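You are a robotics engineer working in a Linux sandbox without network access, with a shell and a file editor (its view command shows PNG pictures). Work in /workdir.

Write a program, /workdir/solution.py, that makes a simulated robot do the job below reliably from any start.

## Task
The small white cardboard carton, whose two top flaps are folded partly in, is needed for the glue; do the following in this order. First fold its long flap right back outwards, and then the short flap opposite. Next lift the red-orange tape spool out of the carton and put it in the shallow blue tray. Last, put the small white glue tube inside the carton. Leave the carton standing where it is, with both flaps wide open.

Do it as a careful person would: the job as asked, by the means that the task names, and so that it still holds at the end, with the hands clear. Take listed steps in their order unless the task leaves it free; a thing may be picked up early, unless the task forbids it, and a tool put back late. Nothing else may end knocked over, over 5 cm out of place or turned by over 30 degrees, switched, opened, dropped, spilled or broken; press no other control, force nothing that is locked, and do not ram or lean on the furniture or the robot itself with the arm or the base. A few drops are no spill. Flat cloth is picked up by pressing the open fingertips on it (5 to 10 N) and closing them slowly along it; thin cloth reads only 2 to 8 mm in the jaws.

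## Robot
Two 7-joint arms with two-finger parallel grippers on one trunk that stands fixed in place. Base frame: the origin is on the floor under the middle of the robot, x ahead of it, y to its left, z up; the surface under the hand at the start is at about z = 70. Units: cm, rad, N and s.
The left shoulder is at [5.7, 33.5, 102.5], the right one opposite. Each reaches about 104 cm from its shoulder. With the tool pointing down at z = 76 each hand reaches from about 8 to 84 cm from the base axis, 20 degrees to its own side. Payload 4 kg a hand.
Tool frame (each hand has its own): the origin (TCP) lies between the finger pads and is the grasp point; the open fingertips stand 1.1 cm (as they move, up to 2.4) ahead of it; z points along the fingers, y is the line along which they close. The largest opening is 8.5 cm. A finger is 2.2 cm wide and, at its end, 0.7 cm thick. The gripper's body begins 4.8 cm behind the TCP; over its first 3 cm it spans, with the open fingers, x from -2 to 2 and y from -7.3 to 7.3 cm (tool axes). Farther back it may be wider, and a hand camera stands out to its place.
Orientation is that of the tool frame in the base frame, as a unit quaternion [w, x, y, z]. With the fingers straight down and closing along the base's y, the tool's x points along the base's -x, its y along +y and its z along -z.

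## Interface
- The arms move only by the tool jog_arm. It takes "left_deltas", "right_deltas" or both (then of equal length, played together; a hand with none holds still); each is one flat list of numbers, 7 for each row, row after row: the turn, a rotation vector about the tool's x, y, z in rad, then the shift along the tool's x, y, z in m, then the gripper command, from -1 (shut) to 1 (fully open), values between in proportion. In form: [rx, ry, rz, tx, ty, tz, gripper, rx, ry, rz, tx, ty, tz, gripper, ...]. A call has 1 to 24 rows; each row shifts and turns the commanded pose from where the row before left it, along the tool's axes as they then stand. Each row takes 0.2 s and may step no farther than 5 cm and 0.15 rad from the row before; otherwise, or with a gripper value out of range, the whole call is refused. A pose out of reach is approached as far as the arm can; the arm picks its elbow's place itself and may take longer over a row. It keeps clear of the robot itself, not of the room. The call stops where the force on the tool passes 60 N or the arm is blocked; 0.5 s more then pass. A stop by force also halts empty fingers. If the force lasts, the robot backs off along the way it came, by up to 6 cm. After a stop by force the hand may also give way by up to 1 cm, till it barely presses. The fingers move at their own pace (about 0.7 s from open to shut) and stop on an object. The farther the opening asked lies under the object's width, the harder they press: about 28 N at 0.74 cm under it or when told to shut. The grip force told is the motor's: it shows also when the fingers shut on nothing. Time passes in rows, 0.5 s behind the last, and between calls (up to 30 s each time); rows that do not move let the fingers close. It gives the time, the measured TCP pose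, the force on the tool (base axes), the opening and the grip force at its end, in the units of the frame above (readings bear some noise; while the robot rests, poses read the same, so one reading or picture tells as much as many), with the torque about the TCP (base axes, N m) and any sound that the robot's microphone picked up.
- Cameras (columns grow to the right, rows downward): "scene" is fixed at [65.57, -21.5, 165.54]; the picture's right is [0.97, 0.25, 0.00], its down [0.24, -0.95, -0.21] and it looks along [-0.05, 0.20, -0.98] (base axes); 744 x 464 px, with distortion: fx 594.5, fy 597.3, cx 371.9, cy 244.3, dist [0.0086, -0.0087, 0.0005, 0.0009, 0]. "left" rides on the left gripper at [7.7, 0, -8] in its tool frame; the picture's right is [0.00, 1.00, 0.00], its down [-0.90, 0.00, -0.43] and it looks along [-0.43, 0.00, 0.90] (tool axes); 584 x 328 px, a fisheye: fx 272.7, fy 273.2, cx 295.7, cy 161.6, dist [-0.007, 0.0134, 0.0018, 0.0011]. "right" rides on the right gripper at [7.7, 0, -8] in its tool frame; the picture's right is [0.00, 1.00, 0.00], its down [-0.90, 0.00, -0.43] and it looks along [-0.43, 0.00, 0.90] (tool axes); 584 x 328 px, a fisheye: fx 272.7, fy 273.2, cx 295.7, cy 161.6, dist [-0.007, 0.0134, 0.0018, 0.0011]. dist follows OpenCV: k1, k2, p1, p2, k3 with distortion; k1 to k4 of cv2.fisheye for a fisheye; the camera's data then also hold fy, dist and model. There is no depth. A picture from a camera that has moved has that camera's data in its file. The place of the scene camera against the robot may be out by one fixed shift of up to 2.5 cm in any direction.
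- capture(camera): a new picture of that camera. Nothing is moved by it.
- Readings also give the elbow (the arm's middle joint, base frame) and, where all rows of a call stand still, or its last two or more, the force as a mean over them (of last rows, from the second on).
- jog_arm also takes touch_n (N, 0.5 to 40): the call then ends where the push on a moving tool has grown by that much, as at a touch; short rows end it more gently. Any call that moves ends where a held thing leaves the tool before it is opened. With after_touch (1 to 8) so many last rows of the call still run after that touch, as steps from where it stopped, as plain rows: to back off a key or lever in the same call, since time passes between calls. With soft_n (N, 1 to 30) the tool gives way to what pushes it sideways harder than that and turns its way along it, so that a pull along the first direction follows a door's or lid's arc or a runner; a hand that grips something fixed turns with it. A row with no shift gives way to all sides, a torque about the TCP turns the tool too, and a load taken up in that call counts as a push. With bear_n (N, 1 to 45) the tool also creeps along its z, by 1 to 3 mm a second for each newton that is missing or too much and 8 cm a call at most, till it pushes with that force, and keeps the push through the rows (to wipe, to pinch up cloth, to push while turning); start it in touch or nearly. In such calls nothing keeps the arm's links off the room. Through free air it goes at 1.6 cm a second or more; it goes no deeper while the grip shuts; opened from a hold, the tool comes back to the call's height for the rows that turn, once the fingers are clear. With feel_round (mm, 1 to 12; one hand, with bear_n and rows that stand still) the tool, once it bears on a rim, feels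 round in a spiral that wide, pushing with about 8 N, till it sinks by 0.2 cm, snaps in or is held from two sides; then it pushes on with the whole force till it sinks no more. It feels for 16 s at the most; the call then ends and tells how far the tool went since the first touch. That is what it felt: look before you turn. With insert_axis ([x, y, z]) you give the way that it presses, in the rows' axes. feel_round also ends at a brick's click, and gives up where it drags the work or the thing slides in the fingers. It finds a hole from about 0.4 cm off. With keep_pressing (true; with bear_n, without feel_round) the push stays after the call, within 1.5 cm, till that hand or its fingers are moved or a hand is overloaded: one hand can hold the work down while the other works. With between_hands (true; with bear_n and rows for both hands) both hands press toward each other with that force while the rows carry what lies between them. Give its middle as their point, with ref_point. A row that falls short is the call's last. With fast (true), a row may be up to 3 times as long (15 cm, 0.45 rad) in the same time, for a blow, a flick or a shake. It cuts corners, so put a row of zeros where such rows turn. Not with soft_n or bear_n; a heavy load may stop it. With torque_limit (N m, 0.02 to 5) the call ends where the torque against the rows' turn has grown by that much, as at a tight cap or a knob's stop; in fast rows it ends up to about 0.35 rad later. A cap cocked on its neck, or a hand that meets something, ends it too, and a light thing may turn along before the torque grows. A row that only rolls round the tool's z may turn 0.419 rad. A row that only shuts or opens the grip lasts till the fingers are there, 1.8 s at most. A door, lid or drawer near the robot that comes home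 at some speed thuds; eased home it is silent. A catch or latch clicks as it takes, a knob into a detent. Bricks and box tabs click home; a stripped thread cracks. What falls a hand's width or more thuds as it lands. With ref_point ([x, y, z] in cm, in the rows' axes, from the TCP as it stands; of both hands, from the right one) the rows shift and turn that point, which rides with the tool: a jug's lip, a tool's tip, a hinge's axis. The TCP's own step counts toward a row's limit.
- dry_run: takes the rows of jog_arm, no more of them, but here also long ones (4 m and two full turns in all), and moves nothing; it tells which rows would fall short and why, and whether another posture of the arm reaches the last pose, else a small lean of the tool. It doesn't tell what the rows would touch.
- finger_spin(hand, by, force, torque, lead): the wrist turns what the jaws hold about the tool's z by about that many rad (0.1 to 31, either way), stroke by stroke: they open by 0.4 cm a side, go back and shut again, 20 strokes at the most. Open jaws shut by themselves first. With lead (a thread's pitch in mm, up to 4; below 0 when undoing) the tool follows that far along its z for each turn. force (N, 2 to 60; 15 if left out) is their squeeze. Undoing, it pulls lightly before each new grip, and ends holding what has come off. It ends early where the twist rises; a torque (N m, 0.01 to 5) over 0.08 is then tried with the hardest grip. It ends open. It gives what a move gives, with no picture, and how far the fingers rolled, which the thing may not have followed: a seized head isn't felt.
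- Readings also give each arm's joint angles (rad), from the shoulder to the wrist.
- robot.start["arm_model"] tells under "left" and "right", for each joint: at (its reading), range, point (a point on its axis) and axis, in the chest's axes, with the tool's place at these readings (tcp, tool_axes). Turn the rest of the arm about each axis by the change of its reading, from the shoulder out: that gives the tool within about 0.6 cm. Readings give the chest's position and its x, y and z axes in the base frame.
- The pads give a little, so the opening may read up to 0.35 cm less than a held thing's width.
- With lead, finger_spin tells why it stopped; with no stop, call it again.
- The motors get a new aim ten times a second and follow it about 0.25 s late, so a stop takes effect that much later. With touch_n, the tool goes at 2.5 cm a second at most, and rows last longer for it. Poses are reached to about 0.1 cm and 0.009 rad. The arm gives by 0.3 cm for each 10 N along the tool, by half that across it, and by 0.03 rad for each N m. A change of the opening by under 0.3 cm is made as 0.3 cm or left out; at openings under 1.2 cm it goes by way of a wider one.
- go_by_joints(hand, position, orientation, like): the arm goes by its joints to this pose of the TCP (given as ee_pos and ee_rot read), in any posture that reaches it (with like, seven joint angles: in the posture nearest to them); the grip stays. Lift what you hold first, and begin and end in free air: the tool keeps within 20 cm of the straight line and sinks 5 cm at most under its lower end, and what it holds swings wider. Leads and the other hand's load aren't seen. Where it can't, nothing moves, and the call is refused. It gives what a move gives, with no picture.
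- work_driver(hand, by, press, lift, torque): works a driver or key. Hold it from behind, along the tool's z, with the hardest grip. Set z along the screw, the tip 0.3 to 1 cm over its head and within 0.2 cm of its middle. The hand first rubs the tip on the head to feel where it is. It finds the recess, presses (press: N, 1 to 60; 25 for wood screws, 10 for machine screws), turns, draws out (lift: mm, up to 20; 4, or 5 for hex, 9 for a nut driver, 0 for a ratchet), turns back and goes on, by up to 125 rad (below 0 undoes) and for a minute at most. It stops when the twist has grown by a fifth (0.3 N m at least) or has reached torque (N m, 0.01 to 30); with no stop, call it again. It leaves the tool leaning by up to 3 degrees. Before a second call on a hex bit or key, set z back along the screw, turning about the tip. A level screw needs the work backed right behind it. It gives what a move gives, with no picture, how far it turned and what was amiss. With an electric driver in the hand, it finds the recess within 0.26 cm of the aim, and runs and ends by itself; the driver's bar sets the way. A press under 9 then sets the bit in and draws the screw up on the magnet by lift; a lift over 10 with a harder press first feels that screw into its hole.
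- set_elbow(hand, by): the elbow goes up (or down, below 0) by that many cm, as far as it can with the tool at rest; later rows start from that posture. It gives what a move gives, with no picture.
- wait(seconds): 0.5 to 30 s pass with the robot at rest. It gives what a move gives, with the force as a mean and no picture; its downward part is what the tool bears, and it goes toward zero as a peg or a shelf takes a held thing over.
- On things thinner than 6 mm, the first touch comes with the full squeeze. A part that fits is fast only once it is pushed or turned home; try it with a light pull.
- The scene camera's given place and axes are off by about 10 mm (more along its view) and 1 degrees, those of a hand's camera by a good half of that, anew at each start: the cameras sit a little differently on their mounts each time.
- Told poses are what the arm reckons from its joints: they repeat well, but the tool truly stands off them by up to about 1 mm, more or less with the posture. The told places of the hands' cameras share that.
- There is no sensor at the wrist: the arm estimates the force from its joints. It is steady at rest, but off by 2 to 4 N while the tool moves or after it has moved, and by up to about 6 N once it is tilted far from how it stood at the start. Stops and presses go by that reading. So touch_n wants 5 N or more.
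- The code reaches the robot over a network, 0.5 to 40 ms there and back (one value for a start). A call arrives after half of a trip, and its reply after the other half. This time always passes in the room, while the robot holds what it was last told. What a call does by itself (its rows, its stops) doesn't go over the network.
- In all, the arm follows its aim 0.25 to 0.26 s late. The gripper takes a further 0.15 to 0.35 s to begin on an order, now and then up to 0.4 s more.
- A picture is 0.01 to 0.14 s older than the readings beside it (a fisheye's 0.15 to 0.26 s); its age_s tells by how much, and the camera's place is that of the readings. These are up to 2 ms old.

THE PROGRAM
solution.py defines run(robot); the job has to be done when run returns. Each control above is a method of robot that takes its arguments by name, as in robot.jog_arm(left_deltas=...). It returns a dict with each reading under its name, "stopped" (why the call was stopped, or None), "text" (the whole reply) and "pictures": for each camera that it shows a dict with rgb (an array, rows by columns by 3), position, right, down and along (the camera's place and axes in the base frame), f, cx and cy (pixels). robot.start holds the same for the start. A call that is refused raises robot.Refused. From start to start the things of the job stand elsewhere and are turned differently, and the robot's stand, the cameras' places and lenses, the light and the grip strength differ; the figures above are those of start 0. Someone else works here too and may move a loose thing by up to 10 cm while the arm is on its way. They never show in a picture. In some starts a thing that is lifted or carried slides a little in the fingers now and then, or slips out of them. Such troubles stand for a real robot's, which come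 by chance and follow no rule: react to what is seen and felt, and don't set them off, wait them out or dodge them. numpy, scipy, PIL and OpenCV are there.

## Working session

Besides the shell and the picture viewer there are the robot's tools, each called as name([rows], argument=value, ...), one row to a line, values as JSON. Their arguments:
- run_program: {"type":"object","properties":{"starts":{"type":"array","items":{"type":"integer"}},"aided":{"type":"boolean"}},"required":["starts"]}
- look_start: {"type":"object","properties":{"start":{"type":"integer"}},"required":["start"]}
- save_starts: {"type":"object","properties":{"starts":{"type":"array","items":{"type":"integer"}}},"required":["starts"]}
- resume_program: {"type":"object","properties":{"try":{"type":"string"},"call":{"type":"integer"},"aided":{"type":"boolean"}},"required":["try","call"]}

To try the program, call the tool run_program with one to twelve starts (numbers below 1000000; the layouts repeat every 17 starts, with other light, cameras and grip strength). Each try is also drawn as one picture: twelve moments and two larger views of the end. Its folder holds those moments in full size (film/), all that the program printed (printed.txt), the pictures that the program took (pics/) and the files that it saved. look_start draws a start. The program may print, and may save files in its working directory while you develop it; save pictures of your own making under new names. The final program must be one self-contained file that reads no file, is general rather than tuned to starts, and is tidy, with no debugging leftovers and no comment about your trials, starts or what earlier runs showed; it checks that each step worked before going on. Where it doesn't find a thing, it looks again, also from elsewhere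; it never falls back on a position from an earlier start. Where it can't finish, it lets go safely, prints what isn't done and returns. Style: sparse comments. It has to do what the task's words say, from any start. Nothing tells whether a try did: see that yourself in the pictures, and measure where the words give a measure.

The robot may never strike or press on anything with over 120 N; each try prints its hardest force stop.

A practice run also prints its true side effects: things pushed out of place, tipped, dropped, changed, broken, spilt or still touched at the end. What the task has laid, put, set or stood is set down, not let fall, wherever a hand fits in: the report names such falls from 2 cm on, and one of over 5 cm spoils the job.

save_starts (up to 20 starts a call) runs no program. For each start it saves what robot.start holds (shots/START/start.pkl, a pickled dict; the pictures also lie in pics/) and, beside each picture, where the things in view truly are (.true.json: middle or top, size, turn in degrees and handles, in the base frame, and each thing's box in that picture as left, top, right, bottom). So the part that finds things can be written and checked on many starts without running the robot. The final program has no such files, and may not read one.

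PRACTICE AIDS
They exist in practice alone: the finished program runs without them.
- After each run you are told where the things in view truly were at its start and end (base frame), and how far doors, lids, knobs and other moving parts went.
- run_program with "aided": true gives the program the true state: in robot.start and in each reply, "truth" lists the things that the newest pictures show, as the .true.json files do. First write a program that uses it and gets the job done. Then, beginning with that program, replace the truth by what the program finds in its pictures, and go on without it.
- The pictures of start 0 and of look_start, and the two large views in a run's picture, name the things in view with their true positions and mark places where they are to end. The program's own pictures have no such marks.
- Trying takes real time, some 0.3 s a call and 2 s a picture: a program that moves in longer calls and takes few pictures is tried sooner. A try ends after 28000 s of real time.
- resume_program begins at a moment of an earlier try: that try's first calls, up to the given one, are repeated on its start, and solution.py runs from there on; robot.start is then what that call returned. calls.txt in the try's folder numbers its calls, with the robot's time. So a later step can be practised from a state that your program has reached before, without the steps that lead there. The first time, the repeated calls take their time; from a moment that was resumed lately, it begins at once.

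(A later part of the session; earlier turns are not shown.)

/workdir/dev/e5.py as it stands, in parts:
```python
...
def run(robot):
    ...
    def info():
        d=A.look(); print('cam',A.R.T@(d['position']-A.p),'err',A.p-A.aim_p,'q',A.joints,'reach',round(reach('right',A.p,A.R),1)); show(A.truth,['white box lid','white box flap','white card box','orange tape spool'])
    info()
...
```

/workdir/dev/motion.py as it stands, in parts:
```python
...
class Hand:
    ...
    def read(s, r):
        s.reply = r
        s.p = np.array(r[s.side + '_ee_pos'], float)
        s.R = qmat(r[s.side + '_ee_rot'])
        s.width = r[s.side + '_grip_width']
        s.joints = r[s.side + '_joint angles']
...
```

View /workdir/v/a.png

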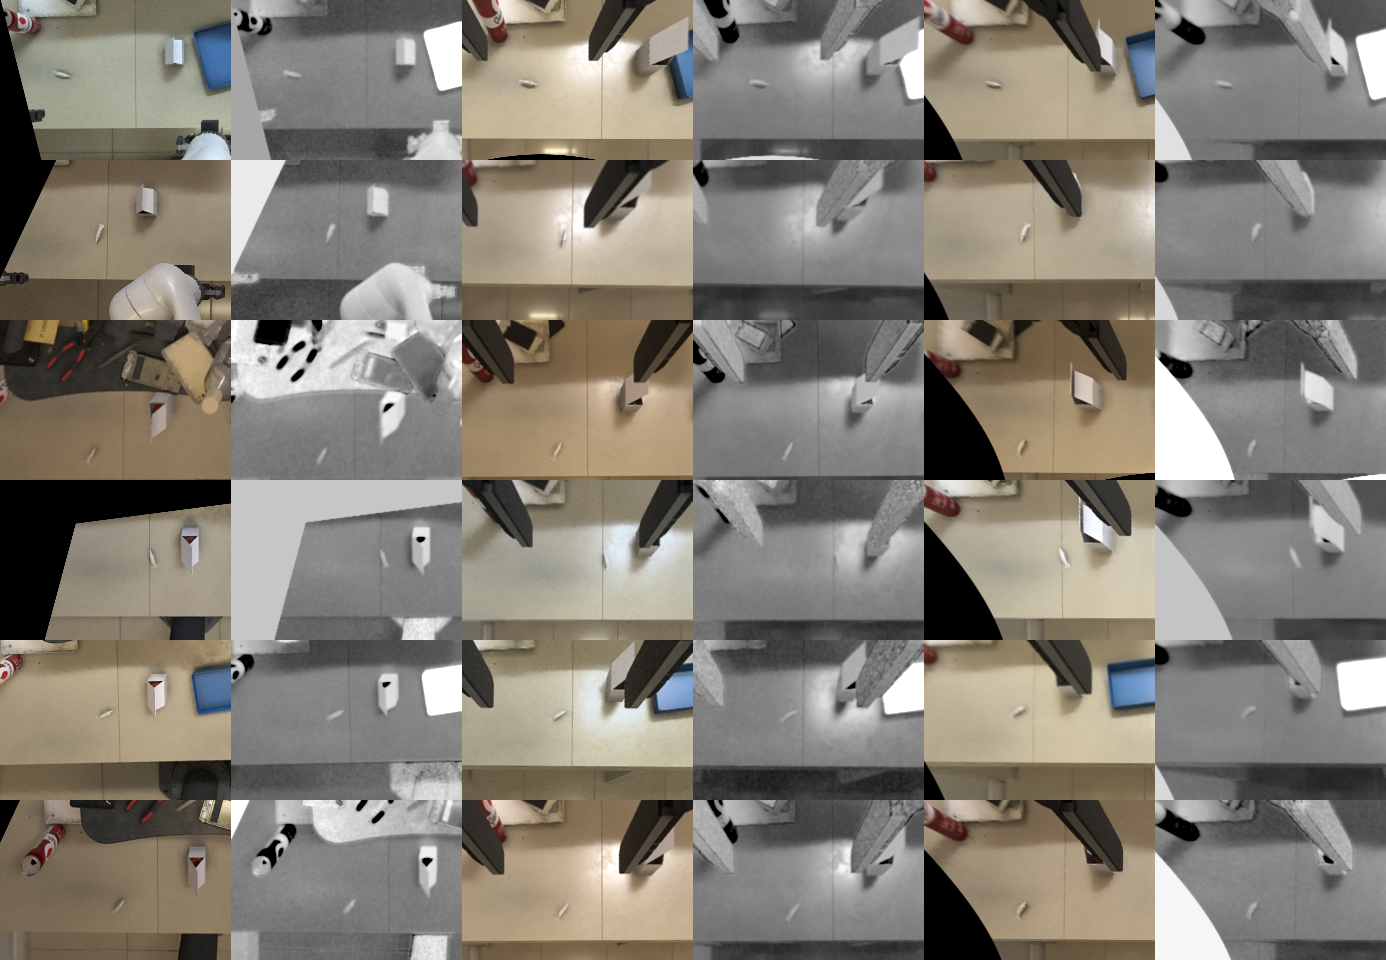

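```bash
cd /workdir; mkdir -p src; cat > src/10_geom.py <<'E'
"""Open the carton's flaps, move the tape spool to the blue tray, lay the glue tube in the carton.

Lengths are in cm and angles in rad. Things are found with the hand cameras, whose
mounts are first calibrated on the fingers that they see.
"""
from dataclasses import dataclass, replace

import cv2
import numpy as np
from scipy import ndimage
from scipy.optimize import least_squares
from scipy.spatial.transform import Rotation

rad = np.radians
X, Y, UP = np.eye(3)
DOWN = np.diag([-1., 1., -1.])
TABLE = 70.0

SHOULDER = {'left': np.array([6., 33., 102.5]), 'right': np.array([6., -33., 102.5])}
HAND_LENGTH = 30.95
STRETCH = 73.3
WIDE = 8.5

BOX_L, BOX_W, BOX_H, CARD = 7.5, 5.0, 4.2, 0.1
FLAP_LENGTH = {1: 6.3, -1: 4.1}
FLAP_NAME = {1: 'long flap', -1: 'short flap'}
SPOOL_R, HOLE_R, SPOOL_H = 2.25, 1.2, 2.6
TRAY_L, TRAY_W, TRAY_H = 19.0, 13.0, 2.4
TUBE_L, TUBE_W = 6.2, 1.3


class Failed(Exception):
    pass


def wrap(a):
    return (a + np.pi) % (2 * np.pi) - np.pi


def unit(v):
    return v / np.linalg.norm(v, axis=-1, keepdims=True)


def turn(v):
    return Rotation.from_rotvec(v).as_matrix()


def heading(a):
    return np.array([np.cos(a), np.sin(a), 0.])


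def azimuth(v):
    return np.arctan2(v[1], v[0])


def flat(v):
    return np.array([v[0], v[1], 0.])


def at_height(p, h):
    return np.array([p[0], p[1], TABLE + h])


def tool(yaw, lean=(0, 0, 0)):
    return turn(lean) @ turn(yaw * UP) @ DOWN


def yaw_and_lean(R):
    axis = np.cross(-UP, R[:, 2])
    s = np.linalg.norm(axis)
    lean = axis / s * np.arctan2(s, -R[2, 2]) if s > 1e-9 else np.zeros(3)
    return azimuth((turn(-lean) @ R @ DOWN)[:, 0]), lean


def tip_ahead(opening):
    """How far the fingertips stand ahead of the TCP."""
    return np.sqrt(5.75 ** 2 - (opening / 2 - 0.65) ** 2) - 3.37


def lattice(*axes):
    return np.stack(np.meshgrid(*axes, indexing='ij'), -1)


def along_edge(a, b, spacing=0.25, margin=0.3):
    """Rows of (point, direction) on a straight edge."""
    a, b = np.asarray(a, float), np.asarray(b, float)
    length = np.linalg.norm(b - a)
    s = np.linspace(margin, length - margin, max(2, int(length / spacing)))[:, None]
    d = (b - a) / length
    return np.hstack([a + s * d, 0 * s + d])


def finger_parts(opening):
    """Corner points of the convex parts of both fingers, in the tool frame."""
    h, t = opening / 2, tip_ahead(opening)
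    knee = np.array([6.2, -8.7]) if opening > 7 else np.array([5.6, -7.0])
    outlines = [(1.1, [(h, t), (h + .65, t), (h, t - 3.8), (h + .65, t - 3.8)]),
                (0.7, [(h + .6, t - .6), (h + 1.35, t - .7), (h + 1.35, t - 4), (h + .6, t - 4)]),
                (1.4, [(h, t - 4), (h + 1.3, t - 3.8), (h + 3.0, t - 4.5), knee + (1.2, 0),
                       (0.7, -8), (max(h - 1.8, 0), t - 6)])]
    return [np.array([(x, s * y, z) for y, z in outline for x in (-half, half)])
            for half, outline in outlines for s in (1, -1)]
E
cat > src/20_view.py <<'E'


class View:
    """A hand camera's picture, with the tool pose at which it was taken."""

    def __init__(self, picture, tcp, R, opening, mount=None):
        self.tcp, self.R, self.opening = tcp, R, opening
        self.focal = np.array([picture['f'], picture.get('fy', picture['f'])])
        self.centre = np.array([picture['cx'], picture['cy']])
        self.dist = np.asarray(picture['dist'], float)[:4]
        if mount is None:
            axes = np.array([picture[k] for k in ('right', 'down', 'along')], float).T
            mount = np.r_[R.T @ (picture['position'] - tcp), Rotation.from_matrix(R.T @ axes).as_rotvec()]
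        self.mount = mount
        rgb = np.asarray(picture['rgb'], np.float32)
        grey = cv2.GaussianBlur(rgb.mean(2), (0, 0), 0.7)
        logs = np.log(cv2.GaussianBlur(rgb, (0, 0), 1.0) + 6)
        blue, red = logs[..., 2] - logs[..., 0], logs[..., 0] - logs[..., 1]
        self.lens = cv2.erode((cv2.blur(grey, (5, 5)) > 4).astype(np.uint8), np.ones((9, 9))) > 0
        bright = grey > np.median(grey[self.lens])
        self.light = grey / np.median(grey[bright])
        self.blue = blue - np.median(blue[bright])
        self.red = red - np.median(red[bright])
        self.held = None

    @property
    def eye(self):
        return self.tcp + self.R @ self.mount[:3]

    def from_tool(self, points, mount=None):
        mount = self.mount if mount is None else mount
        c = (points - mount[:3]) @ turn(mount[3:])
        r = np.hypot(c[..., 0], c[..., 1]) + 1e-12
        t = np.arctan2(r, c[..., 2])
        bent = t * np.polyval([*self.dist[::-1], 1], np.minimum(t, 1.4) ** 2)
        return c[..., :2] * (bent / r)[..., None] * self.focal + self.centre

    def project(self, points):
        return self.from_tool((points - self.tcp) @ self.R)

    @staticmethod
    def sample(image, uv, outside=0.):
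        coords = [uv[..., 1], uv[..., 0]]
        return ndimage.map_coordinates(image.astype(np.float32, copy=False), coords, order=1, cval=outside)

    def outline(self, tool_points):
        mask = np.zeros(self.light.shape, np.uint8)
        pairs = (tool_points[:, None] + tool_points[None]).reshape(-1, 3) / 2
        uv = np.clip(self.from_tool(pairs), -2000, 2000)
        return cv2.fillConvexPoly(mask, cv2.convexHull(uv.astype(np.int32)), 1)

    def clear(self):
        """Where neither the gripper nor its load hides the room."""
        parts = finger_parts(self.opening) + ([] if self.held is None else [self.held])
        hidden = cv2.dilate(np.max([self.outline(p) for p in parts], 0), np.ones((9, 9)))
        return (self.lens & (hidden == 0)).astype(np.float32)


def pixels_and_normals(project, edges):
    uv = project(edges[..., :3])
    t = unit(project(edges[..., :3] + 0.02 * edges[..., 3:]) - uv + 1e-9)
    return uv, np.stack([-t[..., 1], t[..., 0]], -1)


def nearest_steps(channels, uv, normal, span, rising=False):
    """The strongest step near each pixel along its normal: its place and its height."""
    s = np.arange(-span - 3, span + 3.01, 0.5)
    line = uv[:, None] + s[:, None] * normal[:, None]
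    slopes = [ndimage.gaussian_filter1d(View.sample(c, line), 1.2, axis=1, order=1) * 6 for c in channels]
    height = np.maximum(slopes[0], 0) if rising else np.sqrt(np.sum(np.square(slopes), 0))
    peak = (height >= np.roll(height, 1, 1)) & (height >= np.roll(height, -1, 1)) & (abs(s) <= span)
    k = np.argmax(peak * np.sqrt(height) * np.exp(-0.5 * (s / span) ** 2), 1).clip(1, len(s) - 2)
    a, b, c = (height[np.arange(len(k)), k + d] for d in (-1, 0, 1))
    shift = s[k] + 0.25 * np.clip((a - c) / np.minimum(a - 2 * b + c, -1e-9), -1, 1)
    return uv + shift[:, None] * normal, b * peak.any(1)


def finger_edges(opening):
    """Outline edges of the open fingers, directed so that their normals point out of them."""
    h, t = opening / 2, tip_ahead(opening)
    edges = []
    for side in (1, -1):
        for a, b, spacing in FINGER_EDGES:
            a, b = ([x, side * (h + y), t + z] for x, y, z in ((a, b) if side > 0 else (b, a)))
            edges.append(along_edge(a, b, spacing, 0))
    return np.vstack(edges)


def calibrate(views, told):
    """The camera's place on the tool that puts the fingers where the pictures show them."""
    edges = [finger_edges(v.opening) for v in views]
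    steps = np.arange(-1.4, 1.41, 0.14)
    shifts = lattice(steps, steps, steps).reshape(-1, 3)
    score = np.zeros(len(shifts))
    for v, e in zip(views, edges):
        uv, normal = pixels_and_normals(lambda p: v.from_tool(p - shifts[:, None], told), e[None, ::2])
        dim = np.log(cv2.GaussianBlur(v.light, (0, 0), 1.5).clip(0.15, 0.8))
        score += (v.sample(dim, uv + 3 * normal) - v.sample(dim, uv - 3 * normal)).clip(-0.7, 0.7).mean(1)
    mount = told + np.r_[shifts[np.argmax(score)], 0, 0, 0]
    for span in (7, 4, 2.5, 2):
        hits = []
        for v, e in zip(views, edges):
            uv, normal = pixels_and_normals(lambda p: v.from_tool(p, mount), e)
            place, height = nearest_steps([v.light], uv, normal, span, rising=True)
            hits.append((v, e[:, :3], place, normal, np.clip(height / 0.2, 0, 1) ** 2))

        def misses(m):
            off = [w * np.sum((v.from_tool(p, m) - place) * n, 1) for v, p, place, n, w in hits]
            return np.concatenate(off + [(m - told) / np.repeat([0.5, 0.008], 3)])
        mount = least_squares(misses, mount, loss='soft_l1', f_scale=0.4, x_scale=np.repeat([1, .05], 3)).x
    return mount
E
cat > dev/fe.py <<'E'
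FINGER_EDGES = [
 ((-1.1,0,-3.4),(-1.1,0,-.7),.1),
 ((-.6,0,0),(.6,0,0),.08),
 ((1.0,.1,-.2),(1.0,.52,-.2),.03),
 ((.7,1.28,-1.3),(.7,1.28,-3.1),.1),
 ((1.35,2.3,-4.53),(1.35,2.6,-4.53),.04),
 ((1.35,3.1,-5.1),(1.35,3.0,-6.2),.1),
]
E
cat > dev/lib.py <<'E'
import glob,pickle,json,os
_src=''.join(open(f).read() for f in sorted(glob.glob('/workdir/src/*.py')))
exec(compile(_src,'sol','exec'))
np.set_printoptions(precision=3,suppress=True,linewidth=200)
def qm(q): return Rotation.from_quat([*q[1:],q[0]]).as_matrix()
def startview(s,h):
    st=pickle.load(open(f'/workdir/shots/{s}/start.pkl','rb'))
    v=View(st['pictures'][h],np.array(st[h+'_ee_pos']),qm(st[h+'_ee_rot']),st[h+'_grip_width']); v.rgb=st['pictures'][h]['rgb']
    return v
def big(v,S=3,g=0.7): return np.ascontiguousarray(cv2.resize((255*(v.rgb/255.)**g).astype(np.uint8),None,fx=S,fy=S,interpolation=cv2.INTER_CUBIC))
def dots(im,uv,col,S=3,r=1):
    for p in np.reshape(uv,(-1,2)):
        if np.all(np.abs(p)<5000): cv2.circle(im,tuple(int(x) for x in np.round((p+.5)*S-.5)),r,col,-1)
def save(im,f='a'): cv2.imwrite(f'/workdir/v/{f}.png',im[:,:,::-1])
E
cat > dev/t4.py <<'E'
exec(open('dev/lib.py').read()); exec(open('dev/fe.py').read())
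out=[]
for s,h in [(12,'left'),(16,'right')]:
    v=startview(s,h); m=calibrate([v],v.mount); print(m-v.mount); v.mount=m
    S=4;im=big(v,S,.6)
    uv,n=pixels_and_normals(v.from_tool,finger_edges(v.opening))
    dots(im,uv,(255,0,0),S);dots(im,uv[::5]+2*n[::5],(0,255,0),S)
    c=cv2.resize(v.clear(),None,fx=S,fy=S,interpolation=0); im[cv2.Canny((c*255).astype(np.uint8),50,100)>0]=(0,0,255)
    out.append(np.hstack([im[180*S:,40*S:230*S],im[180*S:,360*S:550*S]]))
save(np.vstack(out))
E
python3 dev/t4.py
```

```text
[-1.248  1.225  0.661  0.028  0.003  0.001]
[-0.489 -1.322 -0.976  0.    -0.002 -0.004]
```

View /workdir/v/a.png

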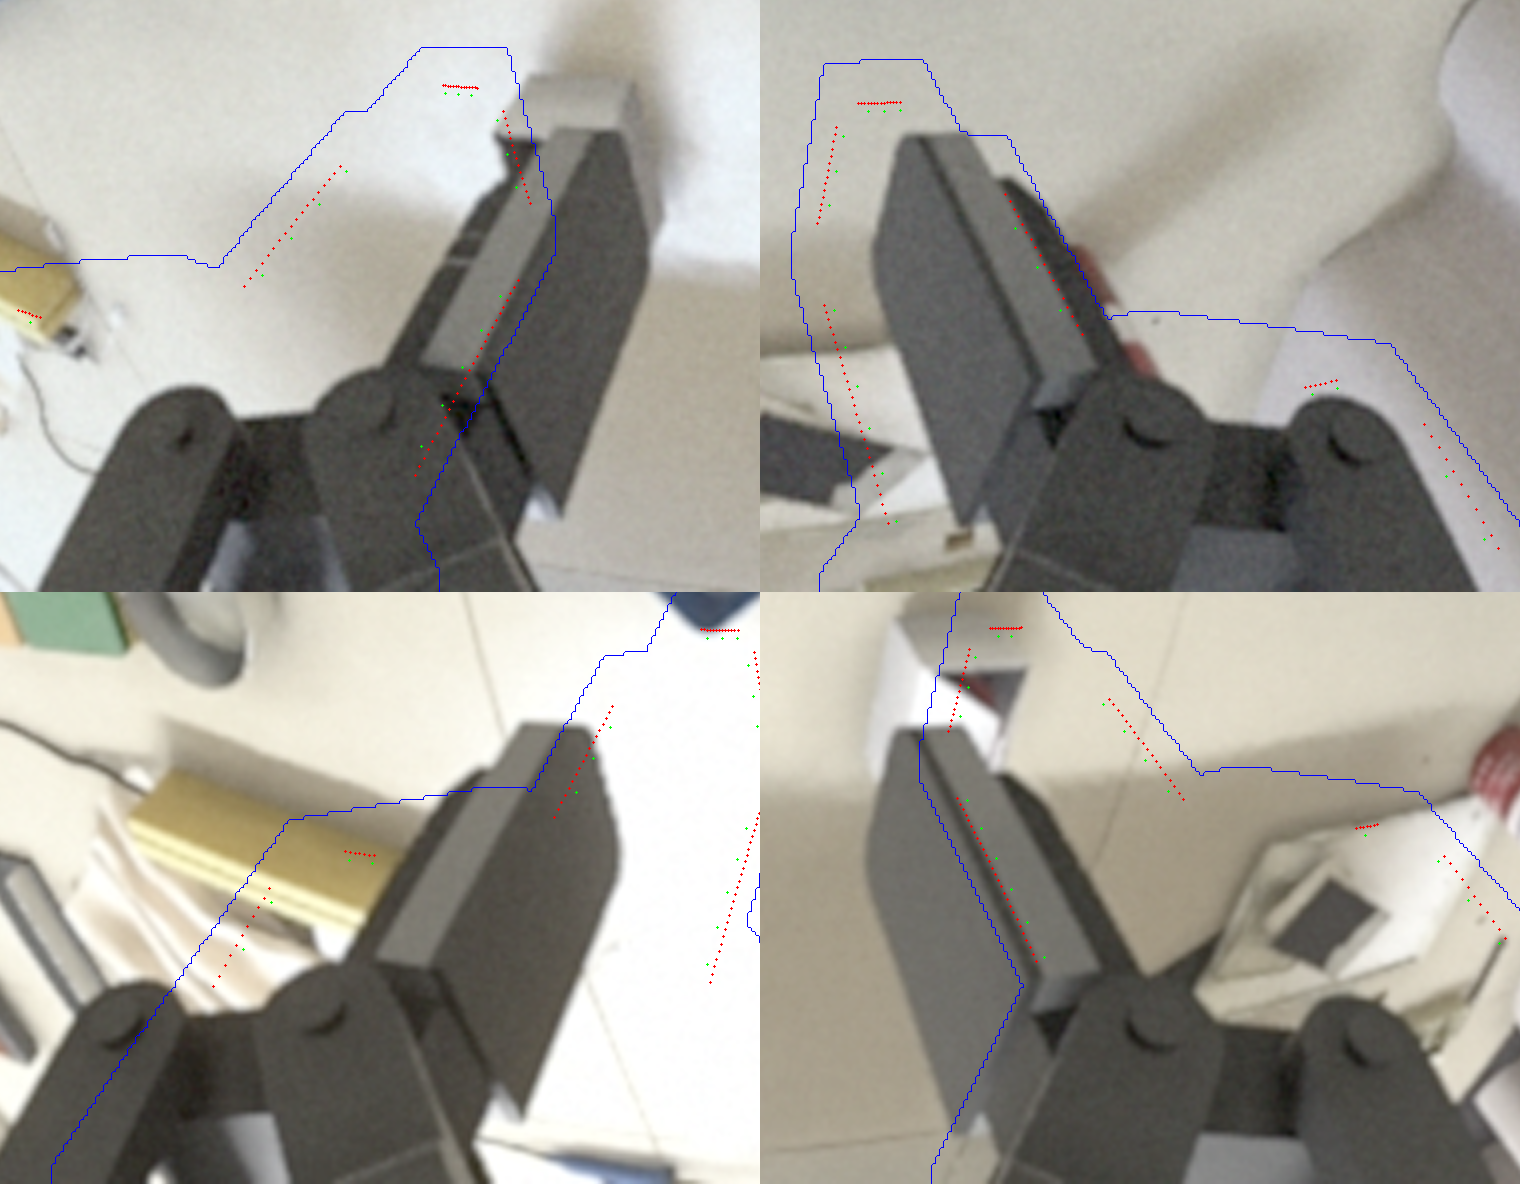

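```bash
cd /workdir; sed -i 's/((a, b) if side > 0 else (b, a))/((b, a) if side > 0 else (a, b))/' src/20_view.py; python3 dev/t4.py
```

```text
[ 0.123  0.099  0.43  -0.03  -0.038 -0.008]
[-0.104  0.243  0.766 -0.017 -0.027 -0.001]
```

View /workdir/v/a.png

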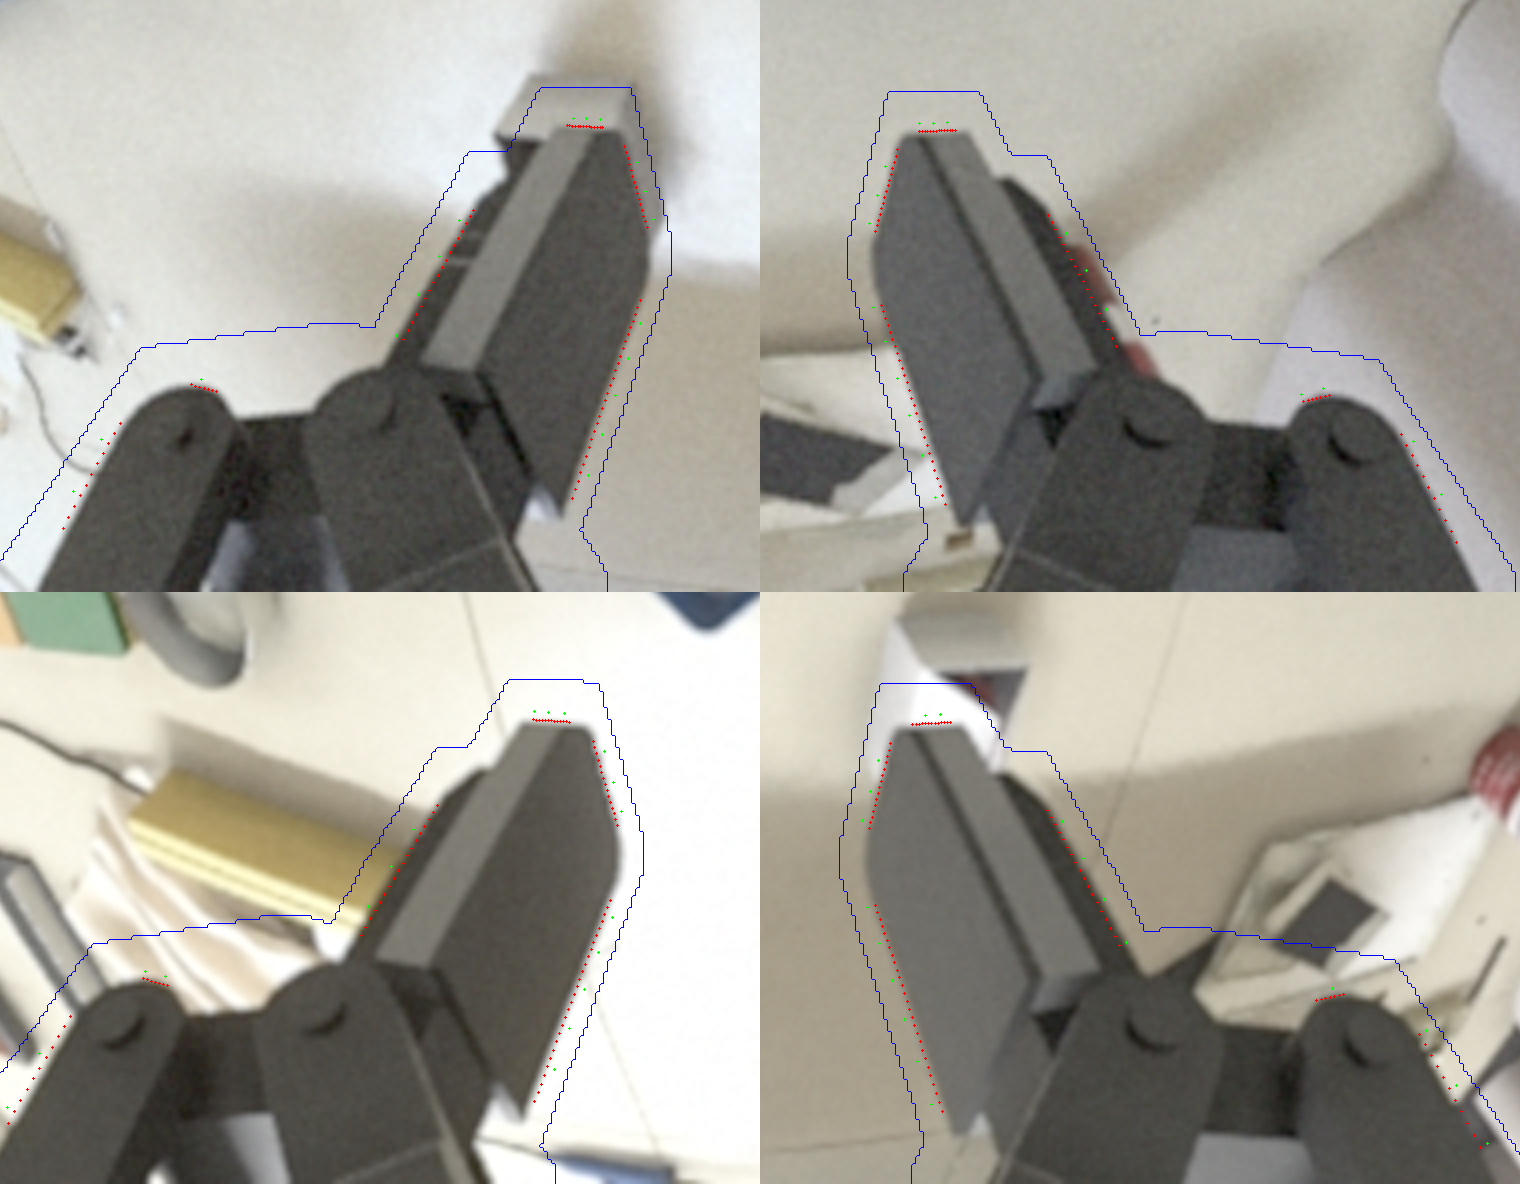

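save_starts(starts=[17,18,19,20,21,22,23,24,25,26,27,28,29,30,31,32,33,34,35,36])

```text
shots/17: start.pkl, pics/000_scene.true.json, pics/000_right.true.json, pics/000_left.true.json
shots/18: start.pkl, pics/000_scene.true.json, pics/000_right.true.json, pics/000_left.true.json
shots/19: start.pkl, pics/000_scene.true.json, pics/000_right.true.json, pics/000_left.true.json
shots/20: start.pkl, pics/000_scene.true.json, pics/000_right.true.json, pics/000_left.true.json
shots/21: start.pkl, pics/000_scene.true.json, pics/000_right.true.json, pics/000_left.true.json
shots/22: start.pkl, pics/000_scene.true.json, pics/000_right.true.json, pics/000_left.true.json
shots/23: start.pkl, pics/000_scene.true.json, pics/000_right.true.json, pics/000_left.true.json
shots/24: start.pkl, pics/000_scene.true.json, pics/000_right.true.json, pics/000_left.true.json
shots/25: start.pkl, pics/000_scene.true.json, pics/000_right.true.json, pics/000_left.true.json
shots/26: start.pkl, pics/000_scene.true.json, pics/000_right.true.json, pics/000_left.true.json
shots/27: start.pkl, pics/000_scene.true.json, pics/000_right.true.json, pics/000_left.true.json
shots/28: start.pkl, pics/000_scene.true.json, pics/000_right.true.json, pics/000_left.true.json
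shots/29: start.pkl, pics/000_scene.true.json, pics/000_right.true.json, pics/000_left.true.json
shots/30: start.pkl, pics/000_scene.true.json, pics/000_right.true.json, pics/000_left.true.json
shots/31: start.pkl, pics/000_scene.true.json, pics/000_right.true.json, pics/000_left.true.json
shots/32: start.pkl, pics/000_scene.true.json, pics/000_right.true.json, pics/000_left.true.json
shots/33: start.pkl, pics/000_scene.true.json, pics/000_right.true.json, pics/000_left.true.json
shots/34: start.pkl, pics/000_scene.true.json, pics/000_right.true.json, pics/000_left.true.json
shots/35: start.pkl, pics/000_scene.true.json, pics/000_right.true.json, pics/000_left.true.json
shots/36: start.pkl, pics/000_scene.true.json, pics/000_right.true.json, pics/000_left.true.json
```

save_starts(starts=[37,38,39,40,41,42,43,44,45,46,47,48,49,50,51,52,53,54,55,56])

```text
shots/37: start.pkl, pics/000_scene.true.json, pics/000_right.true.json, pics/000_left.true.json
shots/38: start.pkl, pics/000_scene.true.json, pics/000_right.true.json, pics/000_left.true.json
shots/39: start.pkl, pics/000_scene.true.json, pics/000_right.true.json, pics/000_left.true.json
shots/40: start.pkl, pics/000_scene.true.json, pics/000_right.true.json, pics/000_left.true.json
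shots/41: start.pkl, pics/000_scene.true.json, pics/000_right.true.json, pics/000_left.true.json
shots/42: start.pkl, pics/000_scene.true.json, pics/000_right.true.json, pics/000_left.true.json
shots/43: start.pkl, pics/000_scene.true.json, pics/000_right.true.json, pics/000_left.true.json
shots/44: start.pkl, pics/000_scene.true.json, pics/000_right.true.json, pics/000_left.true.json
shots/45: start.pkl, pics/000_scene.true.json, pics/000_right.true.json, pics/000_left.true.json
shots/46: start.pkl, pics/000_scene.true.json, pics/000_right.true.json, pics/000_left.true.json
shots/47: start.pkl, pics/000_scene.true.json, pics/000_right.true.json, pics/000_left.true.json
shots/48: start.pkl, pics/000_scene.true.json, pics/000_right.true.json, pics/000_left.true.json
shots/49: start.pkl, pics/000_scene.true.json, pics/000_right.true.json, pics/000_left.true.json
shots/50: start.pkl, pics/000_scene.true.json, pics/000_right.true.json, pics/000_left.true.json
shots/51: start.pkl, pics/000_scene.true.json, pics/000_right.true.json, pics/000_left.true.json
shots/52: start.pkl, pics/000_scene.true.json, pics/000_right.true.json, pics/000_left.true.json
shots/53: start.pkl, pics/000_scene.true.json, pics/000_right.true.json, pics/000_left.true.json
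shots/54: start.pkl, pics/000_scene.true.json, pics/000_right.true.json, pics/000_left.true.json
shots/55: start.pkl, pics/000_scene.true.json, pics/000_right.true.json, pics/000_left.true.json
shots/56: start.pkl, pics/000_scene.true.json, pics/000_right.true.json, pics/000_left.true.json
```

```bash
cd /workdir; cat > dev/fe.py <<'E'
FINGER_EDGES = [
 ((-1.1,0,-3.4),(-1.1,0,-.7),.1),
 ((-.6,0,0),(.6,0,0),.08),
 ((1.0,.1,-.2),(1.0,.52,-.2),.03),
 ((.7,1.28,-1.3),(.7,1.28,-3.1),.1),
 ((1.3,2.35,-4.55),(1.3,2.65,-4.55),.03),
 ((1.3,3.05,-5.2),(1.3,2.95,-6.2),.08),
]
E
cat > dev/t5.py <<'E'
exec(open('dev/lib.py').read()); exec(open('dev/fe.py').read())
import sys
vs=[startview(s,h) for s in range(57) for h in('left','right')]
nom=np.mean([v.mount for v in vs],0) if 0 else None
coord=[1,1,2,1,2,1]
def fit_all(trans_only):
    ms=[]
    for v in vs:
        ms.append(calibrate([v],v.mount))
    return np.array(ms)
E0=[[list(a),list(b),s] for a,b,s in FINGER_EDGES]
for it in range(4):
    ms=fit_all(False)
    d=np.array([np.r_[m[:3]-v.mount[:3],Rotation.from_matrix(turn(v.mount[3:]).T@turn(m[3:])).as_rotvec()] for m,v in zip(ms,vs)])
    print('mean',d.mean(0),'std',d.std(0))
    mean=np.mean([m-v.mount for m,v in zip(ms,vs)],0)
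    hits=[]
    for m,v in zip(ms,vs):
        e=finger_edges(v.opening);uv,n=pixels_and_normals(lambda p:v.from_tool(p,m),e)
        pl,h=nearest_steps([v.light],uv,n,4 if it<2 else 2,rising=True); hits.append((pl,n,np.clip(h/.2,0,1)**2))
    r=np.array([np.sum((v.from_tool(finger_edges(v.opening)[:,:3],m)-pl)*n,1)[w>.5].__abs__().mean() for m,v,(pl,n,w) in zip(ms,vs,hits)]); print('res',np.median(r),r.max())
    cnt=[max(2,int(np.linalg.norm(np.subtract(b,a))/s)) for a,b,s in FINGER_EDGES]
    def model(x):
        F=[]
        for k,(a,b,s) in enumerate(FINGER_EDGES):
            a=list(a);b=list(b);a[coord[k]]+=x[2*k];b[coord[k]]+=x[2*k+1];F.append((tuple(a),tuple(b),s))
        return F
    def pts(F,op):
        h,t=op/2,tip_ahead(op);o=[]
        for side in(1,-1):
            for (a,b,s),c in zip(F,cnt):
                a,b=([x,side*(h+y),t+z] for x,y,z in ((b,a) if side>0 else (a,b)));o.append(np.linspace(a,b,c))
        return np.vstack(o)
    def res(x):
        F=model(x)
        return np.concatenate([w*np.sum((v.from_tool(pts(F,v.opening),m-mean)-pl)*n,1) for m,v,(pl,n,w) in zip(ms,vs,hits)])
    x=least_squares(res,np.zeros(12),loss='soft_l1',f_scale=.5).x
    FINGER_EDGES=[(tuple(np.round(a,3).tolist()),tuple(np.round(b,3).tolist()),s) for a,b,s in model(x)]
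    print(FINGER_EDGES)
print(np.round(d[:12],3))
E
time python3 dev/t5.py
```

```text
mean [ 0.042  0.054  0.257 -0.019 -0.     0.001] std [0.415 0.387 0.506 0.008 0.007 0.007]
res 0.38476775864363355 1.3929598516882493
[((-1.1, 0.047, -3.4), (-1.1, 0.049, -0.7), 0.1), ((-0.6, 0.039, 0.0), (0.6, 0.042, 0.0), 0.08), ((1.0, 0.1, -0.188), (1.0, 0.52, -0.173), 0.03), ((0.7, 1.395, -1.3), (0.7, 1.389, -3.1), 0.1), ((1.3, 2.35, -4.644), (1.3, 2.65, -4.663), 0.03), ((1.3, 3.087, -5.2), (1.3, 2.968, -6.2), 0.08)]
mean [ 0.009  0.039  0.005 -0.001  0.001  0.001] std [0.421 0.381 0.555 0.012 0.008 0.008]
res 0.18834186347955523 1.1036649107277472
[((-1.1, 0.048, -3.4), (-1.1, 0.049, -0.7), 0.1), ((-0.6, 0.042, 0.0), (0.6, 0.045, 0.0), 0.08), ((1.0, 0.1, -0.186), (1.0, 0.52, -0.179), 0.03), ((0.7, 1.392, -1.3), (0.7, 1.395, -3.1), 0.1), ((1.3, 2.35, -4.661), (1.3, 2.65, -4.657), 0.03), ((1.3, 3.085, -5.2), (1.3, 2.962, -6.2), 0.08)]
mean [ 0.003  0.04  -0.006  0.     0.001  0.001] std [0.421 0.382 0.555 0.012 0.009 0.008]
res 0.1647566969762824 0.8198770839328803
[((-1.1, 0.051, -3.4), (-1.1, 0.051, -0.7), 0.1), ((-0.6, 0.046, 0.0), (0.6, 0.047, 0.0), 0.08), ((1.0, 0.1, -0.186), (1.0, 0.52, -0.18), 0.03), ((0.7, 1.391, -1.3), (0.7, 1.395, -3.1), 0.1), ((1.3, 2.35, -4.66), (1.3, 2.65, -4.657), 0.03), ((1.3, 3.084, -5.2), (1.3, 2.961, -6.2), 0.08)]
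mean [ 0.003  0.039 -0.008  0.     0.001  0.001] std [0.421 0.383 0.555 0.012 0.009 0.008]
res 0.17181253221111892 0.8176781352337097
[((-1.1, 0.051, -3.4), (-1.1, 0.052, -0.7), 0.1), ((-0.6, 0.046, 0.0), (0.6, 0.047, 0.0), 0.08), ((1.0, 0.1, -0.186), (1.0, 0.52, -0.18), 0.03), ((0.7, 1.392, -1.3), (0.7, 1.395, -3.1), 0.1), ((1.3, 2.35, -4.66), (1.3, 2.65, -4.657), 0.03), ((1.3, 3.084, -5.2), (1.3, 2.962, -6.2), 0.08)]
[[-0.226 -0.398  0.027  0.009  0.008 -0.001]
 [ 0.089  0.197 -0.35  -0.002  0.001 -0.001]
 [-0.462  0.063  0.384 -0.001  0.002 -0.005]
 [ 0.466 -0.173 -0.425  0.028  0.004  0.001]
 [ 0.032  0.224 -0.358  0.004 -0.001 -0.002]
 [-0.268 -0.311 -0.965 -0.001 -0.001  0.001]
 [-0.078  0.311  0.232 -0.001  0.003 -0.   ]
 [ 0.041 -0.492 -0.818  0.005 -0.002  0.002]
 [-0.174 -0.145 -0.998 -0.002  0.002  0.013]
 [-0.018  0.685  0.602  0.001 -0.002  0.002]
 [ 0.661 -0.326 -0.775 -0.003 -0.001 -0.004]
 [-0.079 -0.502  0.511  0.004  0.01   0.004]]
real	1m32.513s
user	1m30.212s
sys	0m3.820s
```

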